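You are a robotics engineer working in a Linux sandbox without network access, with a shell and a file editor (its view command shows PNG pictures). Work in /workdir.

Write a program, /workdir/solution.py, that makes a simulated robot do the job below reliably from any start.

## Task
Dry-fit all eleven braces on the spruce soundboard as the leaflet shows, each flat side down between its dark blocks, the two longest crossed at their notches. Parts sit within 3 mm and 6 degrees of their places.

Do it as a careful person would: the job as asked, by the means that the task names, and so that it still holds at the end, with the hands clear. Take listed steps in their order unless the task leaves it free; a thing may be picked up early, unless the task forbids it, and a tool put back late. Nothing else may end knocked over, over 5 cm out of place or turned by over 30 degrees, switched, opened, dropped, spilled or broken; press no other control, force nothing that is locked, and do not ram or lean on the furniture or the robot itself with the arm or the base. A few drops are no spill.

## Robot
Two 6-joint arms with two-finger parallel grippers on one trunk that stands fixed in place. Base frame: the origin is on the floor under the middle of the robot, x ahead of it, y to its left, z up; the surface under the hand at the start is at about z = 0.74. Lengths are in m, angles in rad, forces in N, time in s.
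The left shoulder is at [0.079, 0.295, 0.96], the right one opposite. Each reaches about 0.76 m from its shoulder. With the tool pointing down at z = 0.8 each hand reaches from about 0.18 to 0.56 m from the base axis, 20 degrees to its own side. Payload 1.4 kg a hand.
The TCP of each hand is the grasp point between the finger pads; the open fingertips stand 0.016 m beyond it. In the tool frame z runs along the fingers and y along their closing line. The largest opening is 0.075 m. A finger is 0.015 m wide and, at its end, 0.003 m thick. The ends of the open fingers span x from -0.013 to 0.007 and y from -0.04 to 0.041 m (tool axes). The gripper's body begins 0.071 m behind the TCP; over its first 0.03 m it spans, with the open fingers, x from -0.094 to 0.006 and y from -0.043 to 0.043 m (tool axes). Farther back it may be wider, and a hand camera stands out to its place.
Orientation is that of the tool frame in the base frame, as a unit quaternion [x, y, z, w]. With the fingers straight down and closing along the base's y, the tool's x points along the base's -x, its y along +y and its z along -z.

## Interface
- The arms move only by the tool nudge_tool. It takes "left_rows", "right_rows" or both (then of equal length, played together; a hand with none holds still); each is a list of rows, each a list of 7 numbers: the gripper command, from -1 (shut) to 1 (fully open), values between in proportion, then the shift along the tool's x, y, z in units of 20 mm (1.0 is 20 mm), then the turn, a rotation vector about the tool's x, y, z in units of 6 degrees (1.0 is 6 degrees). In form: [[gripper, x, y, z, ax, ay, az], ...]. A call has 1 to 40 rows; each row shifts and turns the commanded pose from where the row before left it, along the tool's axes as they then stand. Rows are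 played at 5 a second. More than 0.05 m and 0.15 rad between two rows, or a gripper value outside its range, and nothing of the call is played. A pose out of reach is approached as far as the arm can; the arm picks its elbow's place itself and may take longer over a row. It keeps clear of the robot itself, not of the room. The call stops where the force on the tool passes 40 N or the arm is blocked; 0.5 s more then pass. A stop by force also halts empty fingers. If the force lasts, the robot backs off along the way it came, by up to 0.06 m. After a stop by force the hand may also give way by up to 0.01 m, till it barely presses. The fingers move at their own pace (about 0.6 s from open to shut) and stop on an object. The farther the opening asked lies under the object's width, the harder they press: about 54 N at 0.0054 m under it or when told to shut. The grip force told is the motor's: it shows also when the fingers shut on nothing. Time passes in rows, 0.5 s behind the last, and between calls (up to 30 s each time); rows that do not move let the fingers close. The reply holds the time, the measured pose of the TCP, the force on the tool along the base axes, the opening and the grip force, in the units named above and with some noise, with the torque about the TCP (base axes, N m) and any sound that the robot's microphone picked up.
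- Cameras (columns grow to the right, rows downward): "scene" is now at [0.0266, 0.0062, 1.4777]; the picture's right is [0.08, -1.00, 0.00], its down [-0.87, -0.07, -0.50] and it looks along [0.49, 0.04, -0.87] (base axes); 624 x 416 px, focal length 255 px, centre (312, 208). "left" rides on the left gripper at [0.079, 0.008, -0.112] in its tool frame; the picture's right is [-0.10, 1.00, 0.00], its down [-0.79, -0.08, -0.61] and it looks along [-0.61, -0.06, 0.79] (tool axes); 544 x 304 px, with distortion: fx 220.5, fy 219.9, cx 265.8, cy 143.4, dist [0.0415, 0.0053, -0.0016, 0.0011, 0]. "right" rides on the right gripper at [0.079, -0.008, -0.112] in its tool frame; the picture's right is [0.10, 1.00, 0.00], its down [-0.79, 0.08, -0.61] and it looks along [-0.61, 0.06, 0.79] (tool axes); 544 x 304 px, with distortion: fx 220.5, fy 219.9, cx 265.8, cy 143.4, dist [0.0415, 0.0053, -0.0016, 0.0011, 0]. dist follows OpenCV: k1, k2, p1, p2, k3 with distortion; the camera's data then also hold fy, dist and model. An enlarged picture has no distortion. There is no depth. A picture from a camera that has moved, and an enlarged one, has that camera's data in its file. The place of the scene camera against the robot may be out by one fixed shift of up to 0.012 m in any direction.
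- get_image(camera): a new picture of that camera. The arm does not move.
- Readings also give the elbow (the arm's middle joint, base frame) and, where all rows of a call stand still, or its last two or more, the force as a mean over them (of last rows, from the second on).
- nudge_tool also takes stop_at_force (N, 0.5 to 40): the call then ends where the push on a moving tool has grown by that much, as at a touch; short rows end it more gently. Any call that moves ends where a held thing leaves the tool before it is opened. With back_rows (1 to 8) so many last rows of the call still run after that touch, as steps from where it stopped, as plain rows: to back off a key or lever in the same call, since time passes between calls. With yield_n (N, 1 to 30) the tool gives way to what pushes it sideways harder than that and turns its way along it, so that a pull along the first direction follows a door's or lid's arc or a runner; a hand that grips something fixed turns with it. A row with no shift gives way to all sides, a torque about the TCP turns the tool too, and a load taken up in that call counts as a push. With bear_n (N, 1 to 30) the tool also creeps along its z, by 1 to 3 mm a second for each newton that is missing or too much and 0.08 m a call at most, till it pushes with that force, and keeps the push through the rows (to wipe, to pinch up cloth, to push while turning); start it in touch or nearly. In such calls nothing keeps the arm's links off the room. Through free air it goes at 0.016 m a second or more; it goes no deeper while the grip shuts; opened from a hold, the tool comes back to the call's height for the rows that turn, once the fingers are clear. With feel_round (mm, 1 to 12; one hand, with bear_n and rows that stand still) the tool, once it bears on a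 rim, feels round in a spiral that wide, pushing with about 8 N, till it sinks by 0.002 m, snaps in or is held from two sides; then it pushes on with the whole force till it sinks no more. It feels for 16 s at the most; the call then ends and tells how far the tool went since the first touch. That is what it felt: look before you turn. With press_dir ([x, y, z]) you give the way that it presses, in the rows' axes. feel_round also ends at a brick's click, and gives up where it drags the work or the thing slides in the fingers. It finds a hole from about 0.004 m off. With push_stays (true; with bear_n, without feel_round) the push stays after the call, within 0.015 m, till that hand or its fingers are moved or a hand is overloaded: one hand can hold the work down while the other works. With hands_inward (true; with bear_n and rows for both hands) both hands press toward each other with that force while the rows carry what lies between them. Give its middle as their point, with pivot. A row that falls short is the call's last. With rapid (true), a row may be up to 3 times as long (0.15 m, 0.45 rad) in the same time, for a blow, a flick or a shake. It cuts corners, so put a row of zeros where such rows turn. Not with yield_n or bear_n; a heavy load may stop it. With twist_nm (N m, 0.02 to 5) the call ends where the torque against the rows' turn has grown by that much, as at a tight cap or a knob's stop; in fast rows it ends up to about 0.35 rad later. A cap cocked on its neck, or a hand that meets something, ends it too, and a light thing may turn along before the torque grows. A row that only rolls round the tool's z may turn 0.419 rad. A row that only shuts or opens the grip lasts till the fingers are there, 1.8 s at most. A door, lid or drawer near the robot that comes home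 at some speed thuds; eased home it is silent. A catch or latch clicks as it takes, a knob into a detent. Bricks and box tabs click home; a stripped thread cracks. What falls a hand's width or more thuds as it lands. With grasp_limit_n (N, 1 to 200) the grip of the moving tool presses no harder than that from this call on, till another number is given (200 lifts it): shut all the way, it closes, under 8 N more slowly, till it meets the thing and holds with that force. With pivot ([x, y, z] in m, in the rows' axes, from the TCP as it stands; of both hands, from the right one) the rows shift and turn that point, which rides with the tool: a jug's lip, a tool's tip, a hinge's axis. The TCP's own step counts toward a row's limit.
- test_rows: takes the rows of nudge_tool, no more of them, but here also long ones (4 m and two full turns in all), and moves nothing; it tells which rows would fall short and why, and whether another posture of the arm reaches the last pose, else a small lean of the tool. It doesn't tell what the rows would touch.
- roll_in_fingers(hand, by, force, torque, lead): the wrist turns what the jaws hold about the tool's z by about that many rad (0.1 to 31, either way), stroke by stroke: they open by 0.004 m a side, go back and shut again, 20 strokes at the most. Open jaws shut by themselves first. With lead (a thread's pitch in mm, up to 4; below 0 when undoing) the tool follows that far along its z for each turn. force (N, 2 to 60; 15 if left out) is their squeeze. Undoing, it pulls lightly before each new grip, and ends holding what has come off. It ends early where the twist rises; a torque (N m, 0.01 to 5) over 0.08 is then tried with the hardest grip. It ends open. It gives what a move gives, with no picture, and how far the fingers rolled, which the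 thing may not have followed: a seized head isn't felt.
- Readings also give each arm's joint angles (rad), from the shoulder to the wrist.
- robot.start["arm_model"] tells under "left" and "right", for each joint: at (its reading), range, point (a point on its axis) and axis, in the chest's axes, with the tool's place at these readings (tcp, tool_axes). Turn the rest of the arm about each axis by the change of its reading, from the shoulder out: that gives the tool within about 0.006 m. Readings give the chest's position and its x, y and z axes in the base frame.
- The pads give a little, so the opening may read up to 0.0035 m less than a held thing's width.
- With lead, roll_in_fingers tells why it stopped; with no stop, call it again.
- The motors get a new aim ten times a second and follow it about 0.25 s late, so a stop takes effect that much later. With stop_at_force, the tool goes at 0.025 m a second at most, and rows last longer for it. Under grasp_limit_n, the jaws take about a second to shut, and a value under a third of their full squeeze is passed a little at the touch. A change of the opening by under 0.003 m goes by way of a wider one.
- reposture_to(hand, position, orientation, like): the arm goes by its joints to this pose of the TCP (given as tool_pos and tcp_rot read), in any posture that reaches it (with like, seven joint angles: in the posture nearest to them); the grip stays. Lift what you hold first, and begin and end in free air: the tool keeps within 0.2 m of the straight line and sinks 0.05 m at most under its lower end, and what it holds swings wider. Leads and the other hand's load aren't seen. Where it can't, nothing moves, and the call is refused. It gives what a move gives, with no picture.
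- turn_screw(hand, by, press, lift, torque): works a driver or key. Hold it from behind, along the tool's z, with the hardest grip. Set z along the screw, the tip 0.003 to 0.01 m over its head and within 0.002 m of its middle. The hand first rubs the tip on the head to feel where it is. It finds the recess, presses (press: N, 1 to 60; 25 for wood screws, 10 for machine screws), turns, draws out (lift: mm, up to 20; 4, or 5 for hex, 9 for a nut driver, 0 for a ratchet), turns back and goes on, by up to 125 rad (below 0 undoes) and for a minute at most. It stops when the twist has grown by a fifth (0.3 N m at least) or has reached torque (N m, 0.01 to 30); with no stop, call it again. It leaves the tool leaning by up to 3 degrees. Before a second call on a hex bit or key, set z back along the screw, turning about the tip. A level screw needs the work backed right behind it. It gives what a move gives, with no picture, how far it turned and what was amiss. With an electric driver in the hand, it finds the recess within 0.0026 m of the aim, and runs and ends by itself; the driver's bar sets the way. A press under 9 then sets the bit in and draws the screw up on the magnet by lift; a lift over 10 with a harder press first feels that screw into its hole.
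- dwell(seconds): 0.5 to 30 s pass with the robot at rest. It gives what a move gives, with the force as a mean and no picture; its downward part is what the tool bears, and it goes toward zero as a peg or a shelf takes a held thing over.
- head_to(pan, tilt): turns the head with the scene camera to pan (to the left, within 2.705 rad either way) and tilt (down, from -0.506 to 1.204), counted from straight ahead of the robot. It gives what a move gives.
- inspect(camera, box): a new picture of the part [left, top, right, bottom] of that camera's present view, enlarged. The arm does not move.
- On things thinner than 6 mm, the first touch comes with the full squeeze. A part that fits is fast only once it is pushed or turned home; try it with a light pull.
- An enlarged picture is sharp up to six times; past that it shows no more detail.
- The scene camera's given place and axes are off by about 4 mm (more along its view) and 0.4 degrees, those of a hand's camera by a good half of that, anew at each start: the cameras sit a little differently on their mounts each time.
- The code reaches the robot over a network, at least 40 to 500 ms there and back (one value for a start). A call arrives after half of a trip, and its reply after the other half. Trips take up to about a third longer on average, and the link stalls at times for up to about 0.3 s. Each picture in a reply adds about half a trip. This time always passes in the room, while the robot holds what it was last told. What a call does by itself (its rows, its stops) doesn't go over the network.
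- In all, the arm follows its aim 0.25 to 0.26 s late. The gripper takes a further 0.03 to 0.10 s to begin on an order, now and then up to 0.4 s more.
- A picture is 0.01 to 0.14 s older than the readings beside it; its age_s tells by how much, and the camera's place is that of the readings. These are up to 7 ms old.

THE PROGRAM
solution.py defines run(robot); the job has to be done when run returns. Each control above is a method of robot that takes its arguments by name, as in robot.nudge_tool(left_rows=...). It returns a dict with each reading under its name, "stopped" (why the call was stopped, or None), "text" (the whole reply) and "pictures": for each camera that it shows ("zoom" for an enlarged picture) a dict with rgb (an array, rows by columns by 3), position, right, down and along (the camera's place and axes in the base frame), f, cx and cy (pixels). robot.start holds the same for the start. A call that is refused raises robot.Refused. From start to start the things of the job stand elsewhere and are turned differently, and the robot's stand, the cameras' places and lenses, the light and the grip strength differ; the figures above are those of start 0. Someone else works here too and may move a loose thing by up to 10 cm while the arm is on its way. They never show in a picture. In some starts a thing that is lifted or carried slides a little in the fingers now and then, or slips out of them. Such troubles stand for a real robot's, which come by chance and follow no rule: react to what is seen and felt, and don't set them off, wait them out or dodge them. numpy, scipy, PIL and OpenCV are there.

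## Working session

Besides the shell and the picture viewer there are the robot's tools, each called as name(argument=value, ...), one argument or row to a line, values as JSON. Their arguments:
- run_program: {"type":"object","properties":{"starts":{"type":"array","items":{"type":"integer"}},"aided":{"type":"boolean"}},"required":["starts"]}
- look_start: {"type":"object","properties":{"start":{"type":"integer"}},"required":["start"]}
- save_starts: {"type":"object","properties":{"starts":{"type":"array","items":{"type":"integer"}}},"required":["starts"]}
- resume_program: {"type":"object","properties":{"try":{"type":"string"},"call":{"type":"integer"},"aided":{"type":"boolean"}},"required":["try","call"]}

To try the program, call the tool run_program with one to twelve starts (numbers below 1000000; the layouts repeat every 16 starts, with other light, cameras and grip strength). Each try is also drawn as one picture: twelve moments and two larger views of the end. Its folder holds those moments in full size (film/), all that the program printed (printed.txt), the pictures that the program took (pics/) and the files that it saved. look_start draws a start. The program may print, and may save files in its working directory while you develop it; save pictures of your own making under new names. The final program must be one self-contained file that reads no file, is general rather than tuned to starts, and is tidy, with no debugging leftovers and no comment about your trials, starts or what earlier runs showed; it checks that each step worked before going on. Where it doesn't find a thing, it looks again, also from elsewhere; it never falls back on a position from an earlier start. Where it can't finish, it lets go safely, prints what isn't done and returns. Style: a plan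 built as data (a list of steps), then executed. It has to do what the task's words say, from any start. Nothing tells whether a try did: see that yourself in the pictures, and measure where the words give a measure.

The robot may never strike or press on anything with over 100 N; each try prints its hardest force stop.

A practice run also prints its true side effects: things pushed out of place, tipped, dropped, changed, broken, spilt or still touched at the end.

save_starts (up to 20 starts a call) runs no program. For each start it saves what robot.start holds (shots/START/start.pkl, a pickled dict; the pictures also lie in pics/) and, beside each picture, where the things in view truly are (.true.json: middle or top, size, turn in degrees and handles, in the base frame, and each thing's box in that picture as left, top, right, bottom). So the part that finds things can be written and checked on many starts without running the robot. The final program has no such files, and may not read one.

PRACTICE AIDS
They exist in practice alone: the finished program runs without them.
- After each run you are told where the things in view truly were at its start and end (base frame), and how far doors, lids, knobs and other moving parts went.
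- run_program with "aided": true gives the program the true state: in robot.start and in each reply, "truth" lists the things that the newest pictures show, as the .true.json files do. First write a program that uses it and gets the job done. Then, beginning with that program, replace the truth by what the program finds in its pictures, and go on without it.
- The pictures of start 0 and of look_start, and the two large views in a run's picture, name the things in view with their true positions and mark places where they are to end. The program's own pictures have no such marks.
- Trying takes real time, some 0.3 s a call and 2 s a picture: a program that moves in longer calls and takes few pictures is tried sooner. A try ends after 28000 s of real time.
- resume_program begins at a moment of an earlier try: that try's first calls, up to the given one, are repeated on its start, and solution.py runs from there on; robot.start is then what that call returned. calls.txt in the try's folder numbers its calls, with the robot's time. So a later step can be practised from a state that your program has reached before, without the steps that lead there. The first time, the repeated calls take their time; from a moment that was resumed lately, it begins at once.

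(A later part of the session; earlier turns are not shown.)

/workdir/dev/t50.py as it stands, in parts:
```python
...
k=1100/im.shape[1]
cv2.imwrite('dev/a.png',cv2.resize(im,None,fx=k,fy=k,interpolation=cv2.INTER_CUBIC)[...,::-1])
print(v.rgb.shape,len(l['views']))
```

run_program(
  starts=[208,209,210,211,212,213,214,215,216,217,218,219],
)

```text
start 208: the program ran to its end; ended at 1512 s after 790 calls; force stops 0; side effects: none; picture: runs/032_start208/film.png
truly, at the start (base frame, m): long cross brace middle [0.404, 0.364, 0.758], turned -5.0 degrees; thick shoulder bar middle [0.46, 0.407, 0.758], turned -5.0 degrees; short finger brace middle [0.293, 0.423, 0.756], turned -5.0 degrees; short tone bar middle [0.357, 0.528, 0.752], turned 84.0 degrees; long finger brace middle [0.402, 0.461, 0.756], turned -5.0 degrees; long finger brace middle [0.301, 0.47, 0.756], turned -5.0 degrees; short cross brace middle [0.387, -0.232, 0.758], turned -163.0 degrees; long tone bar middle [0.425, -0.423, 0.747], turned 152.0 degrees; short finger brace middle [0.295, -0.287, 0.756], turned 0.0 degrees; medium tone bar middle [0.59, -0.281, 0.753], turned 120.0 degrees; flat neck graft middle [0.312, -0.335, 0.754], turned 0.0 degrees; spruce soundboard middle [0.405, 0.05, 0.752], turned -90.0 degrees; black brace board middle [0.4, -0.287, 0.747], turned -90.0 degrees; grey brace board middle [0.408, 0.412, 0.747], turned -95.0 degrees; bracing leaflet middle [0.697, 0.024, 0.873], turned -91.0 degrees; blue patch lead middle [0.538, -0.7, 0.743]
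truly, at the end (base frame, m): long cross brace middle [0.38, 0.032, 0.768], turned -135.0 degrees; thick shoulder bar middle [0.405, 0.198, 0.768], turned 0.0 degrees; short finger brace middle [0.301, -0.007, 0.766], turned -45.0 degrees; short tone bar middle [0.424, -0.135, 0.766], turned 8.0 degrees; long finger brace middle [0.479, 0.034, 0.766], turned -135.0 degrees; long finger brace middle [0.331, 0.033, 0.766], turned -45.0 degrees; short cross brace middle [0.424, 0.038, 0.768], turned -45.0 degrees; long tone bar middle [0.398, -0.063, 0.767], turned -172.0 degrees; short finger brace middle [0.509, -0.006, 0.766], turned 45.0 degrees; medium tone bar middle [0.424, -0.1, 0.767], turned -172.0 degrees; flat neck graft middle [0.406, 0.238, 0.764], turned -180.0 degrees; grey brace board middle [0.408, 0.412, 0.747], turned -95.0 degrees; black brace board middle [0.4, -0.287, 0.747], turned -90.0 degrees; blue patch lead middle [0.538, -0.7, 0.743]
All eleven braces sit between their blocks.

start 209: the program ran to its end; ended at 1594 s after 780 calls; force stops 0; side effects: none; picture: runs/032_start209/film.png
truly, at the start (base frame, m): long cross brace middle [0.456, 0.33, 0.758], turned 4.0 degrees; thick shoulder bar middle [0.504, 0.382, 0.758], turned 4.0 degrees; short finger brace middle [0.338, 0.37, 0.756], turned 4.0 degrees; short tone bar middle [0.479, 0.482, 0.752], turned 151.0 degrees; long finger brace middle [0.439, 0.425, 0.756], turned 4.0 degrees; long finger brace middle [0.333, 0.437, 0.756], turned 72.0 degrees; short cross brace middle [0.439, -0.218, 0.758], turned 0.0 degrees; long tone bar middle [0.435, -0.429, 0.747], turned -29.0 degrees; short finger brace middle [0.394, -0.274, 0.756], turned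 76.0 degrees; medium tone bar middle [0.495, -0.317, 0.757], turned -24.0 degrees; flat neck graft middle [0.317, -0.351, 0.753], turned 84.0 degrees; spruce soundboard middle [0.455, 0.05, 0.752], turned -90.0 degrees; black brace board middle [0.439, -0.266, 0.747], turned -90.0 degrees; grey brace board middle [0.452, 0.378, 0.747], turned -86.0 degrees
truly, at the end (base frame, m): long cross brace middle [0.43, 0.032, 0.768], turned -135.0 degrees; thick shoulder bar middle [0.455, 0.198, 0.768], turned 0.0 degrees; short finger brace middle [0.352, -0.007, 0.766], turned -45.0 degrees; short tone bar middle [0.474, -0.136, 0.766], turned -172.0 degrees; long finger brace middle [0.381, 0.033, 0.766], turned -45.0 degrees; long finger brace middle [0.529, 0.033, 0.766], turned -135.0 degrees; short cross brace middle [0.474, 0.039, 0.768], turned -45.0 degrees; long tone bar middle [0.447, -0.063, 0.767], turned 8.0 degrees; short finger brace middle [0.558, -0.006, 0.766], turned 45.0 degrees; medium tone bar middle [0.476, -0.1, 0.767], turned 8.0 degrees; flat neck graft middle [0.454, 0.238, 0.764], turned -180.0 degrees; grey brace board middle [0.452, 0.378, 0.747], turned -86.0 degrees; black brace board middle [0.439, -0.266, 0.747], turned -90.0 degrees
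setback: the short tone bar lies otherwise than it seemed
All eleven braces sit between their blocks.

start 210: the program ran to its end; ended at 1647 s after 796 calls; force stops 0; side effects: none; picture: runs/032_start210/film.png
truly, at the start (base frame, m): long cross brace middle [0.454, 0.246, 0.758], turned -5.0 degrees; thick shoulder bar middle [0.396, 0.384, 0.748], turned -7.0 degrees; short finger brace middle [0.344, 0.304, 0.756], turned -5.0 degrees; short tone bar middle [0.58, 0.332, 0.756], turned -8.0 degrees; long finger brace middle [0.453, 0.343, 0.756], turned -5.0 degrees; long finger brace middle [0.352, 0.352, 0.756], turned -5.0 degrees; short cross brace middle [0.499, -0.331, 0.758], turned -1.0 degrees; long tone bar middle [0.386, -0.534, 0.747], turned -132.0 degrees; short finger brace middle [0.393, -0.377, 0.756], turned -1.0 degrees; medium tone bar middle [0.568, -0.504, 0.747], turned 7.0 degrees; flat neck graft middle [0.518, -0.408, 0.754], turned 164.0 degrees; spruce soundboard middle [0.455, -0.05, 0.752], turned -90.0 degrees; grey brace board middle [0.459, 0.294, 0.747], turned -95.0 degrees; black brace board middle [0.498, -0.379, 0.747], turned -91.0 degrees
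truly, at the end (base frame, m): long cross brace middle [0.43, -0.068, 0.768], turned -135.0 degrees; thick shoulder bar middle [0.455, 0.098, 0.768], turned 0.0 degrees; short finger brace middle [0.35, -0.106, 0.766], turned -45.0 degrees; short tone bar middle [0.475, -0.236, 0.766], turned -172.0 degrees; long finger brace middle [0.529, -0.067, 0.766], turned -135.0 degrees; long finger brace middle [0.379, -0.066, 0.766], turned -45.0 degrees; short cross brace middle [0.474, -0.062, 0.768], turned -45.0 degrees; long tone bar middle [0.448, -0.163, 0.767], turned -172.0 degrees; short finger brace middle [0.558, -0.107, 0.766], turned 45.0 degrees; medium tone bar middle [0.475, -0.2, 0.767], turned 8.0 degrees; flat neck graft middle [0.454, 0.138, 0.764], turned 180.0 degrees; black brace board middle [0.498, -0.379, 0.747], turned -91.0 degrees; grey brace board middle [0.459, 0.294, 0.747], turned -95.0 degrees
All eleven braces sit between their blocks.

start 211: the program ran to its end; ended at 1856 s after 985 calls; force stops 0; side effects: none; picture: runs/032_start211/film.png
truly, at the start (base frame, m): long cross brace middle [0.546, 0.32, 0.758], turned 1.0 degrees; thick shoulder bar middle [0.664, 0.508, 0.748], turned -168.0 degrees; short finger brace middle [0.453, 0.358, 0.756], turned -118.0 degrees; short tone bar middle [0.406, 0.569, 0.746], turned -135.0 degrees; long finger brace middle [0.534, 0.416, 0.756], turned 1.0 degrees; long finger brace middle [0.432, 0.414, 0.756], turned 1.0 degrees; short cross brace middle [0.55, -0.239, 0.758], turned 0.0 degrees; long tone bar middle [0.55, -0.192, 0.747], turned 0.0 degrees; short finger brace middle [0.445, -0.287, 0.756], turned 0.0 degrees; medium tone bar middle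 [0.601, -0.432, 0.747], turned 42.0 degrees; flat neck graft middle [0.45, -0.428, 0.744], turned 80.0 degrees; grey brace board middle [0.545, 0.368, 0.747], turned -89.0 degrees; black brace board middle [0.55, -0.287, 0.747], turned -90.0 degrees
truly, at the end (base frame, m): long cross brace middle [0.529, 0.032, 0.768], turned -135.0 degrees; thick shoulder bar middle [0.555, 0.198, 0.768], turned 180.0 degrees; short finger brace middle [0.451, -0.006, 0.766], turned 135.0 degrees; short tone bar middle [0.574, -0.136, 0.766], turned 8.0 degrees; long finger brace middle [0.48, 0.034, 0.766], turned -45.0 degrees; long finger brace middle [0.629, 0.034, 0.766], turned -135.0 degrees; short cross brace middle [0.574, 0.038, 0.768], turned -45.0 degrees; long tone bar middle [0.547, -0.063, 0.767], turned 8.0 degrees; short finger brace middle [0.659, -0.006, 0.766], turned 45.0 degrees; medium tone bar middle [0.575, -0.1, 0.767], turned 8.0 degrees; flat neck graft middle [0.555, 0.238, 0.764], turned 180.0 degrees
setback: the short cross brace needs a new grip
All eleven braces sit between their blocks.

start 212: the program ran to its end; ended at 1600 s after 878 calls; force stops 0; side effects: none; picture: runs/032_start212/film.png
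truly, at the start (base frame, m): long cross brace middle [0.44, 0.281, 0.758], turned -4.0 degrees; thick shoulder bar middle [0.495, 0.325, 0.758], turned -4.0 degrees; short finger brace middle [0.342, 0.321, 0.756], turned 163.0 degrees; short tone bar middle [0.281, 0.428, 0.746], turned 68.0 degrees; long finger brace middle [0.437, 0.378, 0.756], turned -4.0 degrees; long finger brace middle [0.34, 0.399, 0.756], turned 97.0 degrees; short cross brace middle [0.45, -0.289, 0.758], turned 0.0 degrees; long tone bar middle [0.512, -0.337, 0.757], turned 0.0 degrees; short finger brace middle [0.383, -0.327, 0.756], turned -150.0 degrees; medium tone bar middle [0.585, -0.432, 0.755], turned -73.0 degrees; flat neck graft middle [0.354, -0.446, 0.744], turned -177.0 degrees; spruce soundboard middle [0.455, 0.0, 0.752], turned -90.0 degrees; grey brace board middle [0.443, 0.329, 0.747], turned -94.0 degrees; black brace board middle [0.45, -0.337, 0.747], turned -90.0 degrees
truly, at the end (base frame, m): long cross brace middle [0.43, -0.018, 0.768], turned -135.0 degrees; thick shoulder bar middle [0.455, 0.148, 0.768], turned 0.0 degrees; short finger brace middle [0.351, -0.057, 0.766], turned 135.0 degrees; short tone bar middle [0.475, -0.186, 0.766], turned -172.0 degrees; long finger brace middle [0.381, -0.017, 0.766], turned -45.0 degrees; long finger brace middle [0.529, -0.017, 0.766], turned 45.0 degrees; short cross brace middle [0.474, -0.012, 0.768], turned -45.0 degrees; long tone bar middle [0.448, -0.113, 0.767], turned 8.0 degrees; short finger brace middle [0.559, -0.056, 0.766], turned -135.0 degrees; medium tone bar middle [0.475, -0.15, 0.767], turned 8.0 degrees; flat neck graft middle [0.455, 0.188, 0.764], turned 0.0 degrees; grey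 brace board middle [0.443, 0.329, 0.747], turned -94.0 degrees; black brace board middle [0.45, -0.337, 0.747], turned -90.0 degrees
setback: the long finger brace needs a new grip
All eleven braces sit between their blocks.

start 213: the program ran to its end; ended at 2114 s after 1020 calls; force stops 1, the hardest at 40 N; side effects: none; picture: runs/032_start213/film.png
truly, at the start (base frame, m): long cross brace middle [0.5, 0.389, 0.758], turned 0.0 degrees; thick shoulder bar middle [0.39, 0.534, 0.748], turned -9.0 degrees; short finger brace middle [0.373, 0.437, 0.756], turned -178.0 degrees; short tone bar middle [0.765, 0.442, 0.746], turned -77.0 degrees; long finger brace middle [0.478, 0.472, 0.756], turned 22.0 degrees; long finger brace middle [0.388, 0.485, 0.756], turned 0.0 degrees; short cross brace middle [0.505, -0.198, 0.758], turned 2.0 degrees; long tone bar middle [0.695, -0.244, 0.755], turned -20.0 degrees; short finger brace middle [0.394, -0.228, 0.756], turned 175.0 degrees; medium tone bar middle [0.434, -0.366, 0.753], turned -66.0 degrees; flat neck graft middle [0.573, -0.334, 0.75], turned 171.0 degrees; black brace board middle [0.507, -0.246, 0.747], turned -88.0 degrees; grey brace board middle [0.5, 0.437, 0.747], turned -90.0 degrees
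truly, at the end (base frame, m): long cross brace middle [0.479, 0.082, 0.768], turned -135.0 degrees; thick shoulder bar middle [0.505, 0.248, 0.768], turned 0.0 degrees; short finger brace middle [0.4, 0.045, 0.766], turned 135.0 degrees; short tone bar middle [0.524, -0.086, 0.766], turned -172.0 degrees; long finger brace middle [0.579, 0.084, 0.766], turned 45.0 degrees; long finger brace middle [0.431, 0.083, 0.766], turned -45.0 degrees; short cross brace middle [0.524, 0.089, 0.768], turned -45.0 degrees; long tone bar middle [0.496, -0.013, 0.767], turned 8.0 degrees; medium tone bar middle [0.525, -0.05, 0.767], turned 8.0 degrees; flat neck graft middle [0.505, 0.288, 0.764], turned 0.0 degrees; grey brace board middle [0.5, 0.437, 0.747], turned -90.0 degrees
setback: the short tone bar does not lie where it was
setback: stopped in row 1 (left hand): the force on the tool passed its limit at 40 N (the readings are from after the stop); the commanded pose is now the measured one
All eleven braces sit between their blocks.

start 214: the program ran to its end; ended at 1508 s after 769 calls; force stops 0; side effects: none; picture: runs/032_start214/film.png
truly, at the start (base frame, m): long cross brace middle [0.453, 0.378, 0.758], turned 0.0 degrees; thick shoulder bar middle [0.487, 0.575, 0.748], turned 3.0 degrees; short finger brace middle [0.338, 0.426, 0.756], turned 0.0 degrees; short tone bar middle [0.55, 0.491, 0.756], turned 112.0 degrees; long finger brace middle [0.434, 0.455, 0.756], turned -175.0 degrees; long finger brace middle [0.341, 0.474, 0.756], turned 0.0 degrees; short cross brace middle [0.473, -0.177, 0.758], turned 4.0 degrees; long tone bar middle [0.538, -0.221, 0.757], turned 4.0 degrees; short finger brace middle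 [0.371, -0.232, 0.756], turned 4.0 degrees; medium tone bar middle [0.347, -0.328, 0.754], turned -131.0 degrees; flat neck graft middle [0.454, -0.349, 0.75], turned 96.0 degrees; spruce soundboard middle [0.455, 0.1, 0.752], turned -90.0 degrees; grey brace board middle [0.453, 0.426, 0.747], turned -90.0 degrees; black brace board middle [0.476, -0.225, 0.747], turned -86.0 degrees
truly, at the end (base frame, m): long cross brace middle [0.43, 0.082, 0.768], turned -135.0 degrees; thick shoulder bar middle [0.455, 0.248, 0.768], turned 0.0 degrees; short finger brace middle [0.351, 0.043, 0.766], turned -45.0 degrees; short tone bar middle [0.473, -0.086, 0.766], turned -172.0 degrees; long finger brace middle [0.529, 0.083, 0.766], turned -135.0 degrees; long finger brace middle [0.381, 0.084, 0.766], turned -45.0 degrees; short cross brace middle [0.474, 0.089, 0.768], turned -45.0 degrees; long tone bar middle [0.448, -0.013, 0.767], turned 8.0 degrees; short finger brace middle [0.559, 0.043, 0.766], turned 45.0 degrees; medium tone bar middle [0.475, -0.05, 0.767], turned -172.0 degrees; flat neck graft middle [0.456, 0.288, 0.764], turned 0.0 degrees; grey brace board middle [0.453, 0.426, 0.747], turned -90.0 degrees
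All eleven braces sit between their blocks.

start 215: the program ran to its end; ended at 1981 s after 954 calls; force stops 0; side effects: none; picture: runs/032_start215/film.png
truly, at the start (base frame, m): long cross brace middle [0.5, 0.342, 0.758], turned 10.0 degrees; thick shoulder bar middle [0.543, 0.398, 0.758], turned 10.0 degrees; short finger brace middle [0.379, 0.37, 0.756], turned 10.0 degrees; short tone bar middle [0.647, 0.491, 0.746], turned -57.0 degrees; long finger brace middle [0.488, 0.415, 0.753], turned 22.0 degrees; long finger brace middle [0.373, 0.418, 0.756], turned 10.0 degrees; short cross brace middle [0.483, -0.225, 0.758], turned -3.0 degrees; long tone bar middle [0.542, -0.277, 0.757], turned -3.0 degrees; short finger brace middle [0.375, -0.268, 0.756], turned -3.0 degrees; medium tone bar middle [0.391, -0.419, 0.747], turned 137.0 degrees; flat neck graft middle [0.556, -0.445, 0.744], turned 63.0 degrees; black brace board middle [0.48, -0.273, 0.747], turned -93.0 degrees; spruce soundboard middle [0.505, 0.05, 0.752], turned -90.0 degrees; grey brace board middle [0.492, 0.389, 0.747], turned -80.0 degrees
truly, at the end (base frame, m): long cross brace middle [0.479, 0.032, 0.768], turned -135.0 degrees; thick shoulder bar middle [0.505, 0.198, 0.768], turned 0.0 degrees; short finger brace middle [0.402, -0.007, 0.766], turned -45.0 degrees; short tone bar middle [0.524, -0.136, 0.766], turned 8.0 degrees; long finger brace middle [0.431, 0.033, 0.766], turned -45.0 degrees; long finger brace middle [0.579, 0.033, 0.766], turned -135.0 degrees; short cross brace middle [0.524, 0.039, 0.768], turned -45.0 degrees; long tone bar middle [0.496, -0.063, 0.767], turned 8.0 degrees; short finger brace middle [0.61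, -0.006, 0.766], turned 45.0 degrees; medium tone bar middle [0.525, -0.1, 0.767], turned -172.0 degrees; flat neck graft middle [0.505, 0.238, 0.764], turned -180.0 degrees; grey brace board middle [0.492, 0.389, 0.747], turned -80.0 degrees
setback: the chosen grip on the flat neck graft does not fit
All eleven braces sit between their blocks.

start 216: the program ran to its end; ended at 1925 s after 977 calls; force stops 0; side effects: none; picture: runs/032_start216/film.png
truly, at the start (base frame, m): long cross brace middle [0.5, 0.289, 0.758], turned 0.0 degrees; thick shoulder bar middle [0.491, 0.449, 0.748], turned 161.0 degrees; short finger brace middle [0.4, 0.322, 0.756], turned -34.0 degrees; short tone bar middle [0.609, 0.337, 0.756], turned -148.0 degrees; long finger brace middle [0.49, 0.385, 0.756], turned 0.0 degrees; long finger brace middle [0.409, 0.369, 0.756], turned 178.0 degrees; short cross brace middle [0.506, -0.288, 0.758], turned -2.0 degrees; long tone bar middle [0.411, -0.25, 0.743], turned 178.0 degrees; short finger brace middle [0.35, -0.339, 0.756], turned 160.0 degrees; medium tone bar middle [0.612, -0.374, 0.757], turned -157.0 degrees; flat neck graft middle [0.405, -0.439, 0.751], turned 80.0 degrees; spruce soundboard middle [0.505, 0.0, 0.752], turned -90.0 degrees; grey brace board middle [0.5, 0.337, 0.747], turned -90.0 degrees; black brace board middle [0.505, -0.336, 0.747], turned -92.0 degrees
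truly, at the end (base frame, m): long cross brace middle [0.48, -0.018, 0.768], turned -135.0 degrees; thick shoulder bar middle [0.506, 0.148, 0.768], turned 180.0 degrees; short finger brace middle [0.401, -0.056, 0.766], turned -45.0 degrees; short tone bar middle [0.523, -0.186, 0.766], turned 8.0 degrees; long finger brace middle [0.579, -0.017, 0.766], turned -135.0 degrees; long finger brace middle [0.43, -0.016, 0.766], turned 135.0 degrees; short cross brace middle [0.524, -0.012, 0.768], turned -45.0 degrees; long tone bar middle [0.497, -0.113, 0.767], turned 8.0 degrees; short finger brace middle [0.609, -0.057, 0.766], turned -135.0 degrees; medium tone bar middle [0.524, -0.15, 0.767], turned -172.0 degrees; flat neck graft middle [0.504, 0.188, 0.764], turned -180.0 degrees; grey brace board middle [0.5, 0.337, 0.747], turned -90.0 degrees; black brace board middle [0.505, -0.336, 0.747], turned -92.0 degrees
setback: stopped in row 3 (right hand): the held thing left the tool; the commanded pose is now the measured one
All eleven braces sit between their blocks.

start 217: the program ran to its end; ended at 1729 s after 910 calls; force stops 0; side effects: none; picture: runs/032_start217/film.png
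truly, at the start (base frame, m): long cross brace middle [0.4, 0.239, 0.758], turned 0.0 degrees; thick shoulder bar middle [0.499, 0.382, 0.757], turned -94.0 degrees; short finger brace middle [0.285, 0.287, 0.756], turned 0.0 degrees; short tone bar middle [0.353, 0.444, 0.746], turned -144.0 degrees; long finger brace middle [0.39, 0.335, 0.756], turned 0.0 degrees; long finger brace middle [0.288, 0.335, 0.756], turned 0.0 degrees; short cross brace middle [0.417, -0.319, 0.758], turned 1.0 degrees; long tone bar middle [0.57, -0.432, 0.757], turned 159.0 degrees; short finger brace middle [0.312, -0.368, 0.756], turned 1.0 degrees; medium tone bar middle [0.496, -0.532, 0.747], turned -158.0 degrees; flat neck graft middle [0.272, -0.454, 0.753], turned 48.0 degrees; spruce soundboard middle [0.405, -0.05, 0.752], turned -90.0 degrees; black brace board middle [0.417, -0.367, 0.747], turned -89.0 degrees; grey brace board middle [0.4, 0.287, 0.747], turned -90.0 degrees
truly, at the end (base frame, m): long cross brace middle [0.379, -0.068, 0.768], turned -135.0 degrees; thick shoulder bar middle [0.404, 0.098, 0.768], turned -180.0 degrees; short finger brace middle [0.3, -0.106, 0.766], turned -45.0 degrees; short tone bar middle [0.423, -0.236, 0.766], turned 8.0 degrees; long finger brace middle [0.48, -0.067, 0.766], turned -135.0 degrees; long finger brace middle [0.33, -0.067, 0.766], turned 135.0 degrees; short cross brace middle [0.424, -0.062, 0.768], turned -45.0 degrees; long tone bar middle [0.396, -0.163, 0.767], turned -172.0 degrees; short finger brace middle [0.508, -0.107, 0.766], turned 45.0 degrees; medium tone bar middle [0.424, -0.2, 0.767], turned -172.0 degrees; flat neck graft middle [0.405, 0.138, 0.764], turned 180.0 degrees; black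 brace board middle [0.417, -0.367, 0.747], turned -89.0 degrees; grey brace board middle [0.4, 0.287, 0.747], turned -90.0 degrees
setback: stopped in row 3 (left hand): the held thing left the tool; the commanded pose is now the measured one
All eleven braces sit between their blocks.

start 218: the program ran to its end; ended at 1742 s after 937 calls; force stops 0; side effects: none; picture: runs/032_start218/film.png
truly, at the start (base frame, m): long cross brace middle [0.454, 0.356, 0.758], turned 11.0 degrees; thick shoulder bar middle [0.496, 0.413, 0.758], turned 11.0 degrees; short finger brace middle [0.332, 0.382, 0.756], turned 11.0 degrees; short tone bar middle [0.538, 0.542, 0.752], turned -58.0 degrees; long finger brace middle [0.426, 0.448, 0.756], turned 11.0 degrees; long finger brace middle [0.326, 0.429, 0.756], turned 11.0 degrees; short cross brace middle [0.45, -0.239, 0.758], turned 0.0 degrees; long tone bar middle [0.466, -0.195, 0.747], turned -180.0 degrees; short finger brace middle [0.319, -0.296, 0.756], turned 154.0 degrees; medium tone bar middle [0.35, -0.411, 0.747], turned -42.0 degrees; flat neck graft middle [0.53, -0.408, 0.744], turned -164.0 degrees; spruce soundboard middle [0.455, 0.05, 0.752], turned -90.0 degrees; grey brace board middle [0.445, 0.403, 0.747], turned -79.0 degrees; black brace board middle [0.45, -0.287, 0.747], turned -90.0 degrees
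truly, at the end (base frame, m): long cross brace middle [0.429, 0.032, 0.768], turned -135.0 degrees; thick shoulder bar middle [0.455, 0.198, 0.768], turned 0.0 degrees; short finger brace middle [0.558, -0.007, 0.766], turned -135.0 degrees; short tone bar middle [0.473, -0.136, 0.766], turned 8.0 degrees; long finger brace middle [0.53, 0.033, 0.766], turned -135.0 degrees; long finger brace middle [0.381, 0.033, 0.766], turned -45.0 degrees; short cross brace middle [0.474, 0.038, 0.768], turned -45.0 degrees; long tone bar middle [0.448, -0.063, 0.767], turned -172.0 degrees; short finger brace middle [0.351, -0.007, 0.766], turned 135.0 degrees; medium tone bar middle [0.475, -0.1, 0.767], turned 8.0 degrees; flat neck graft middle [0.455, 0.238, 0.764], turned 0.0 degrees; grey brace board middle [0.445, 0.403, 0.747], turned -79.0 degrees; black brace board middle [0.45, -0.287, 0.747], turned -90.0 degrees
setback: stopped in row 26 (left hand): the held thing left the tool; the commanded pose is now the measured one
setback: the short cross brace needs a new grip
setback: the short cross brace needs a new grip
All eleven braces sit between their blocks.

start 219: the program ran to its end; ended at 1899 s after 935 calls; force stops 0; side effects: none; picture: runs/032_start219/film.png
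truly, at the start (base frame, m): long cross brace middle [0.495, 0.175, 0.758], turned -1.0 degrees; thick shoulder bar middle [0.478, 0.378, 0.748], turned -168.0 degrees; short finger brace middle [0.381, 0.225, 0.756], turned -1.0 degrees; short tone bar middle [0.432, 0.319, 0.746], turned -10.0 degrees; long finger brace middle [0.487, 0.271, 0.756], turned -1.0 degrees; long finger brace middle [0.385, 0.273, 0.756], turned -1.0 degrees; short cross brace middle [0.485, -0.38, 0.758], turned -169.0 degrees; long tone bar middle [0.685, -0.441, 0.747], turned -89.0 degrees; short finger brace middle [0.372, -0.437, 0.756], turned -6.0 degrees; medium tone bar middle [0.547, -0.546, 0.753], turned 48.0 degrees; flat neck graft middle [0.429, -0.635, 0.744], turned -73.0 degrees; grey brace board middle [0.496, 0.223, 0.747], turned -91.0 degrees; black brace board middle [0.5, -0.437, 0.747], turned -90.0 degrees
truly, at the end (base frame, m): long cross brace middle [0.48, -0.118, 0.768], turned -135.0 degrees; thick shoulder bar middle [0.504, 0.048, 0.768], turned 180.0 degrees; short finger brace middle [0.4, -0.155, 0.766], turned -46.0 degrees; short tone bar middle [0.524, -0.286, 0.766], turned -172.0 degrees; long finger brace middle [0.431, -0.117, 0.766], turned -45.0 degrees; long finger brace middle [0.579, -0.116, 0.766], turned -135.0 degrees; short cross brace middle [0.524, -0.112, 0.768], turned -45.0 degrees; long tone bar middle [0.496, -0.213, 0.767], turned 8.0 degrees; medium tone bar middle [0.524, -0.251, 0.767], turned 8.0 degrees; flat neck graft middle [0.505, 0.088, 0.764], turned 0.0 degrees; black brace board middle [0.5, -0.437, 0.747], turned -90.0 degrees
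setback: the chosen grip on the medium tone bar does not fit
setback: the long finger brace does not sit between its blocks
All eleven braces sit between their blocks.
```

```bash
cd /workdir && for s in 213 219; do ls runs/032_start$s/pics | grep png | sort -n | tail -4; ls runs/032_start$s/film; done
```

```text
1082_zoom.png
1083_zoom.png
1084_zoom.png
1085_zoom.png
00_0s.png
01_63s.png
02_118s.png
03_203s.png
04_319s.png
05_508s.png
06_705s.png
07_934s.png
08_1154s.png
09_1436s.png
10_1776s.png
11_2114s.png
994_zoom.png
995_zoom.png
996_zoom.png
997_zoom.png
00_0s.png
01_60s.png
02_96s.png
03_172s.png
04_300s.png
05_415s.png
06_653s.png
07_856s.png
08_1055s.png
09_1314s.png
10_1539s.png
11_1899s.png
```

View /workdir/runs/032_start213/film.png

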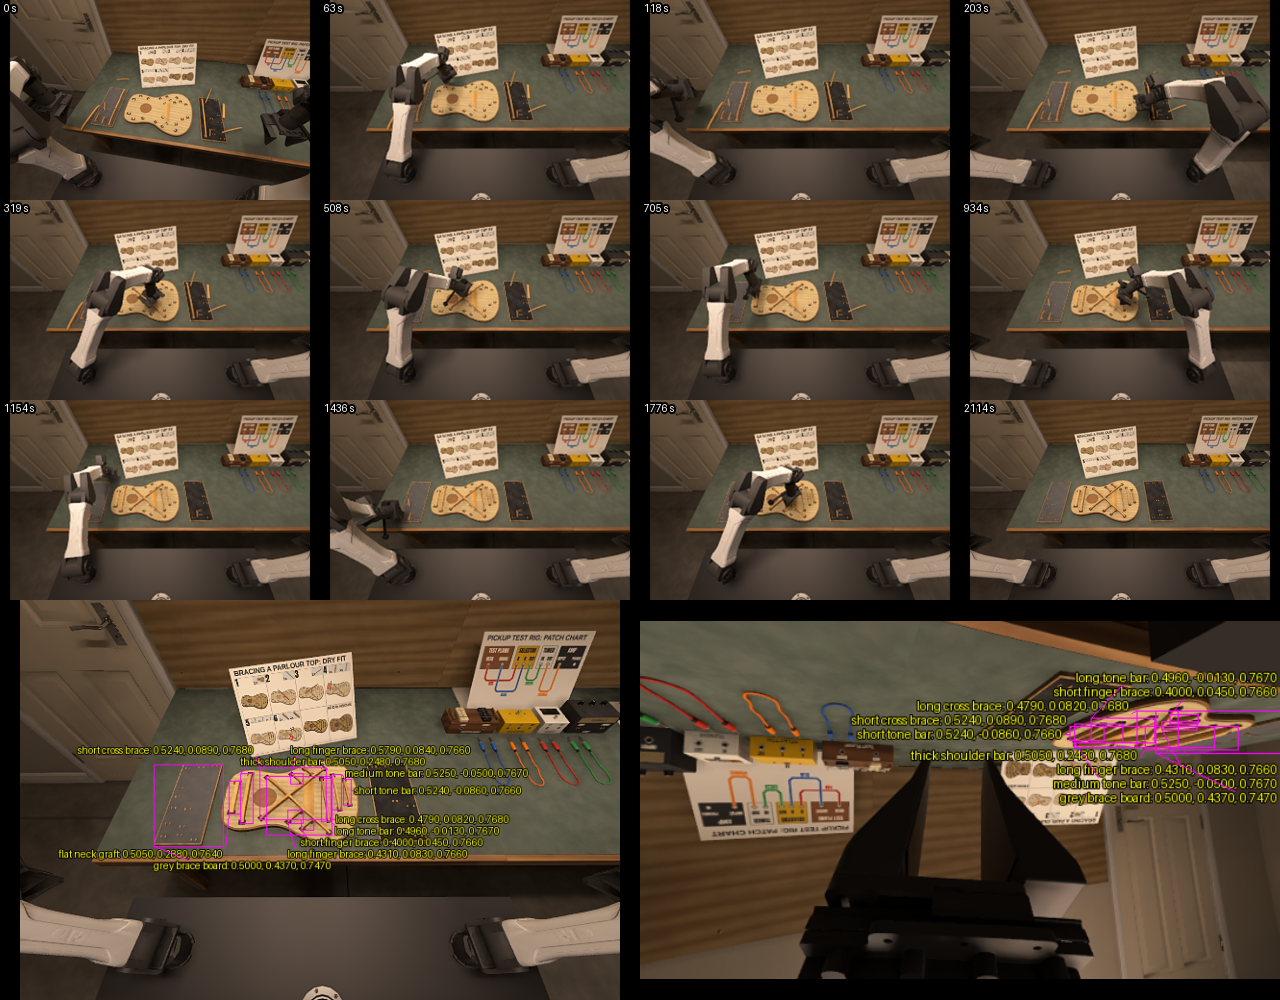

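```bash
cd /workdir && cat > dev/last.py <<'EOF'
import sys,glob,cv2,numpy as np,os
rows=[]
for r in sys.argv[1:]:
    fs=sorted(glob.glob('runs/%s/pics/*_zoom.png'%r.replace('_','_start')),key=lambda f:int(os.path.basename(f).split('_')[0]))[-8:]
    ims=[cv2.imread(f) for f in fs];print([i.shape for i in ims][:1],fs[0])
    m=np.vstack([np.hstack(ims[:4]),np.hstack(ims[4:])])
    rows.append(m[100:760,600:1900])
cv2.imwrite('dev/a.png',np.vstack(rows))
EOF
python3 dev/last.py 032_213 032_219; grep -n "def scene" -A28 src/*.py | head -60
```

```text
[(416, 624, 3)] runs/032_start213/pics/1078_zoom.png
[(416, 624, 3)] runs/032_start219/pics/990_zoom.png
src/e_arm.py:365:    def scene(self, points=TABLE, f=1200.0):
src/e_arm.py-366-        picture = self.stitched(points, f)
src/e_arm.py-367-        told = Body(camera_pose(picture))
src/e_arm.py-368-        if self.bench.scene_error is None:
src/e_arm.py-369-            view = View(picture, Body(np.eye(4), [4 * MM, 4 * MM, 8 * MM, 0.007, 0.007, 0.007], told))
src/e_arm.py-370-        else:
src/e_arm.py-371-            view = View(picture, Body(self.bench.scene_error, parent=told))
src/e_arm.py-372-        view.hidden = view.paint([solid for arm in self.arms.values() for solid in arm.solids()], 3)
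src/e_arm.py-373-        return view
src/e_arm.py-374-
src/e_arm.py-375-    def hand(self, arm, points=None):
src/e_arm.py-376-        """A view from an arm's own camera, once it is at rest: the whole, or enlarged round the points."""
src/e_arm.py-377-        plain = self.link.first_pictures[arm.hand]
src/e_arm.py-378-        span = size = np.array(plain["rgb"].shape[1::-1], float)
src/e_arm.py-379-        low = np.zeros(2)
src/e_arm.py-380-        if points is not None:
src/e_arm.py-381-            X = apply(inv(arm.T @ arm.model.mount), points)
src/e_arm.py-382-            lens = np.array([[plain["f"], 0, plain["cx"]], [0, plain["f"], plain["cy"]], [0, 0, 1]], float)
src/e_arm.py-383-            pixels = cv2.projectPoints(X, np.zeros(3), np.zeros(3), lens, np.array(plain["dist"], float))[0][:, 0]
src/e_arm.py-384-            span = size * np.clip(1.1 * (np.ptp(pixels, axis=0) / size).max(), 1 / 5.5, 1)
src/e_arm.py-385-            low = np.clip((pixels.min(0) + pixels.max(0) - span) / 2, 0, size - span)
src/e_arm.py-386-        if inverse(arm.hand, arm.as_read())[1] < ArmModel.NEARLY_STRAIGHT:
src/e_arm.py-387-            self.link.call("dwell", seconds=2.5)
src/e_arm.py-388-        for _ in range(6):
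src/e_arm.py-389-            before, picture = arm.as_read(), self.enlarged(arm.hand, [low, low + span])
src/e_arm.py-390-            self.link.call("dwell", seconds=0.5)
src/e_arm.py-391-            if distance(before, arm.as_read(), 0.1) < MM:
src/e_arm.py-392-                break
src/e_arm.py-393-        view = View(picture, Body(arm.T @ arm.model.mount, 2 * arm.model.doubt(*arm.state())))
```

View /workdir/dev/a.png

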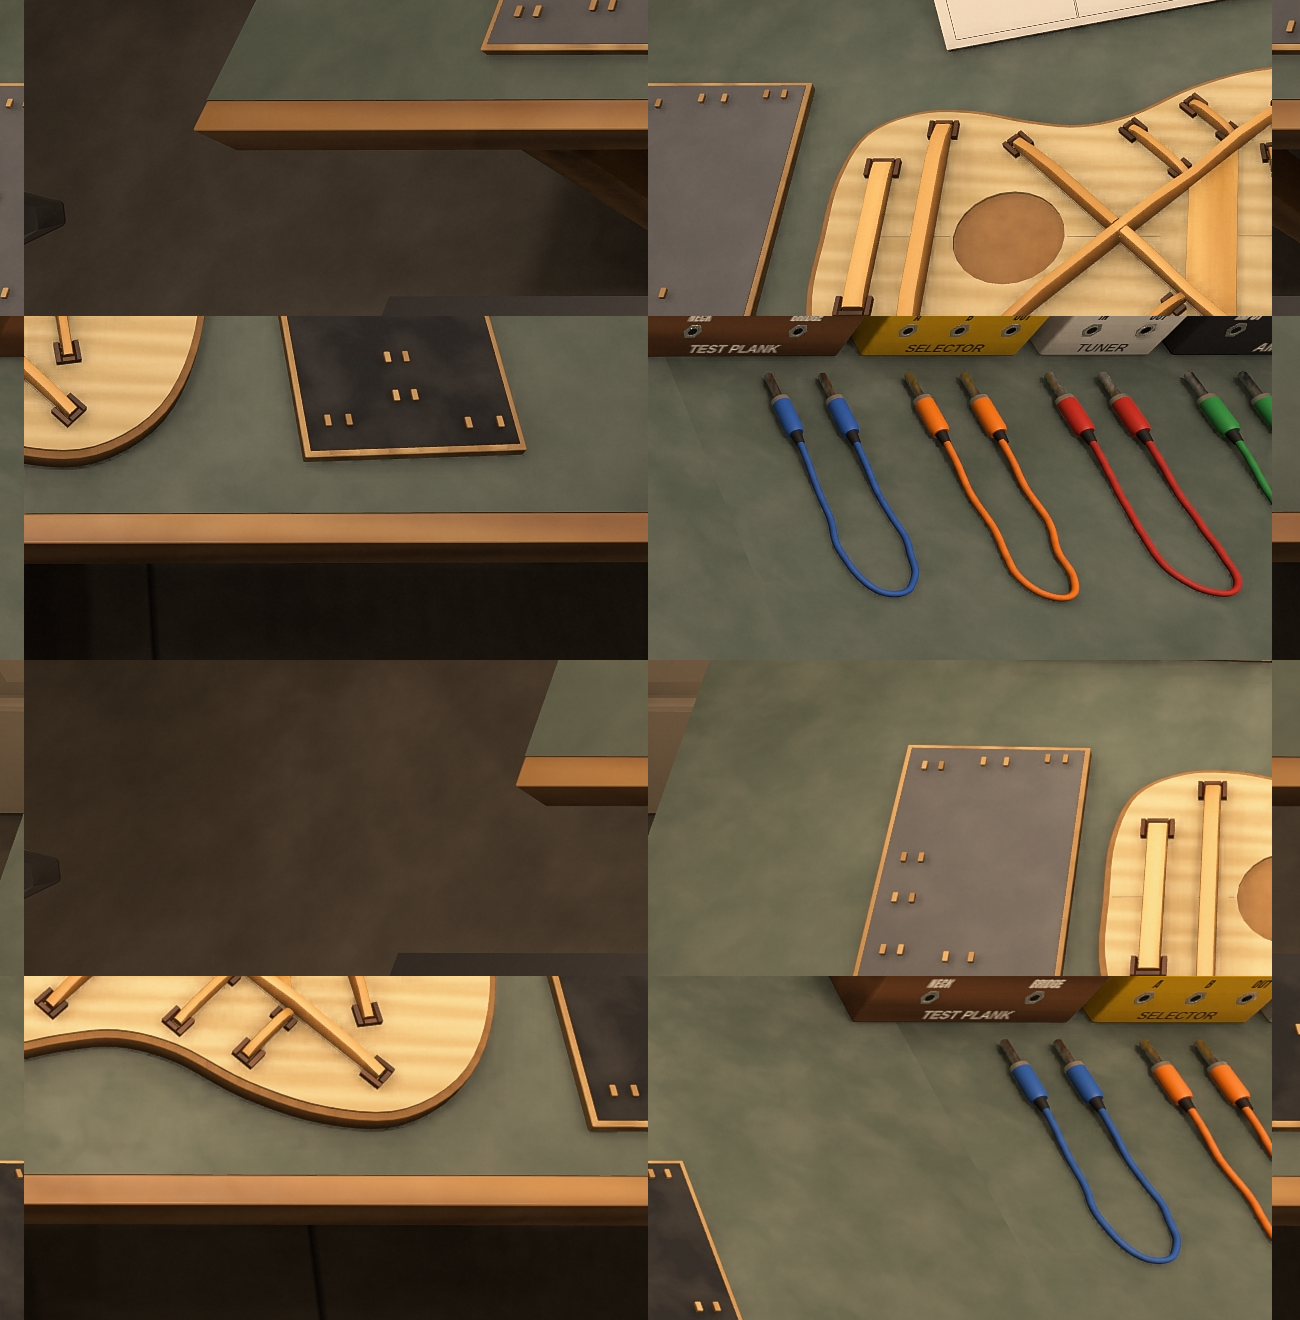

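```bash
cd /workdir && sed -i 's/np.hstack(ims\[:4\]),np.hstack(ims\[4:\])/np.hstack(ims[0::2]),np.hstack(ims[1::2])/; s/m\[100:760,600:1900\]/cv2.resize(m[110:640,600:1900],None,fx=1.2,fy=1.2,interpolation=cv2.INTER_CUBIC)/' dev/last.py && python3 dev/last.py 032_213 032_219
```

```text
[(416, 624, 3)] runs/032_start213/pics/1078_zoom.png
[(416, 624, 3)] runs/032_start219/pics/990_zoom.png
```

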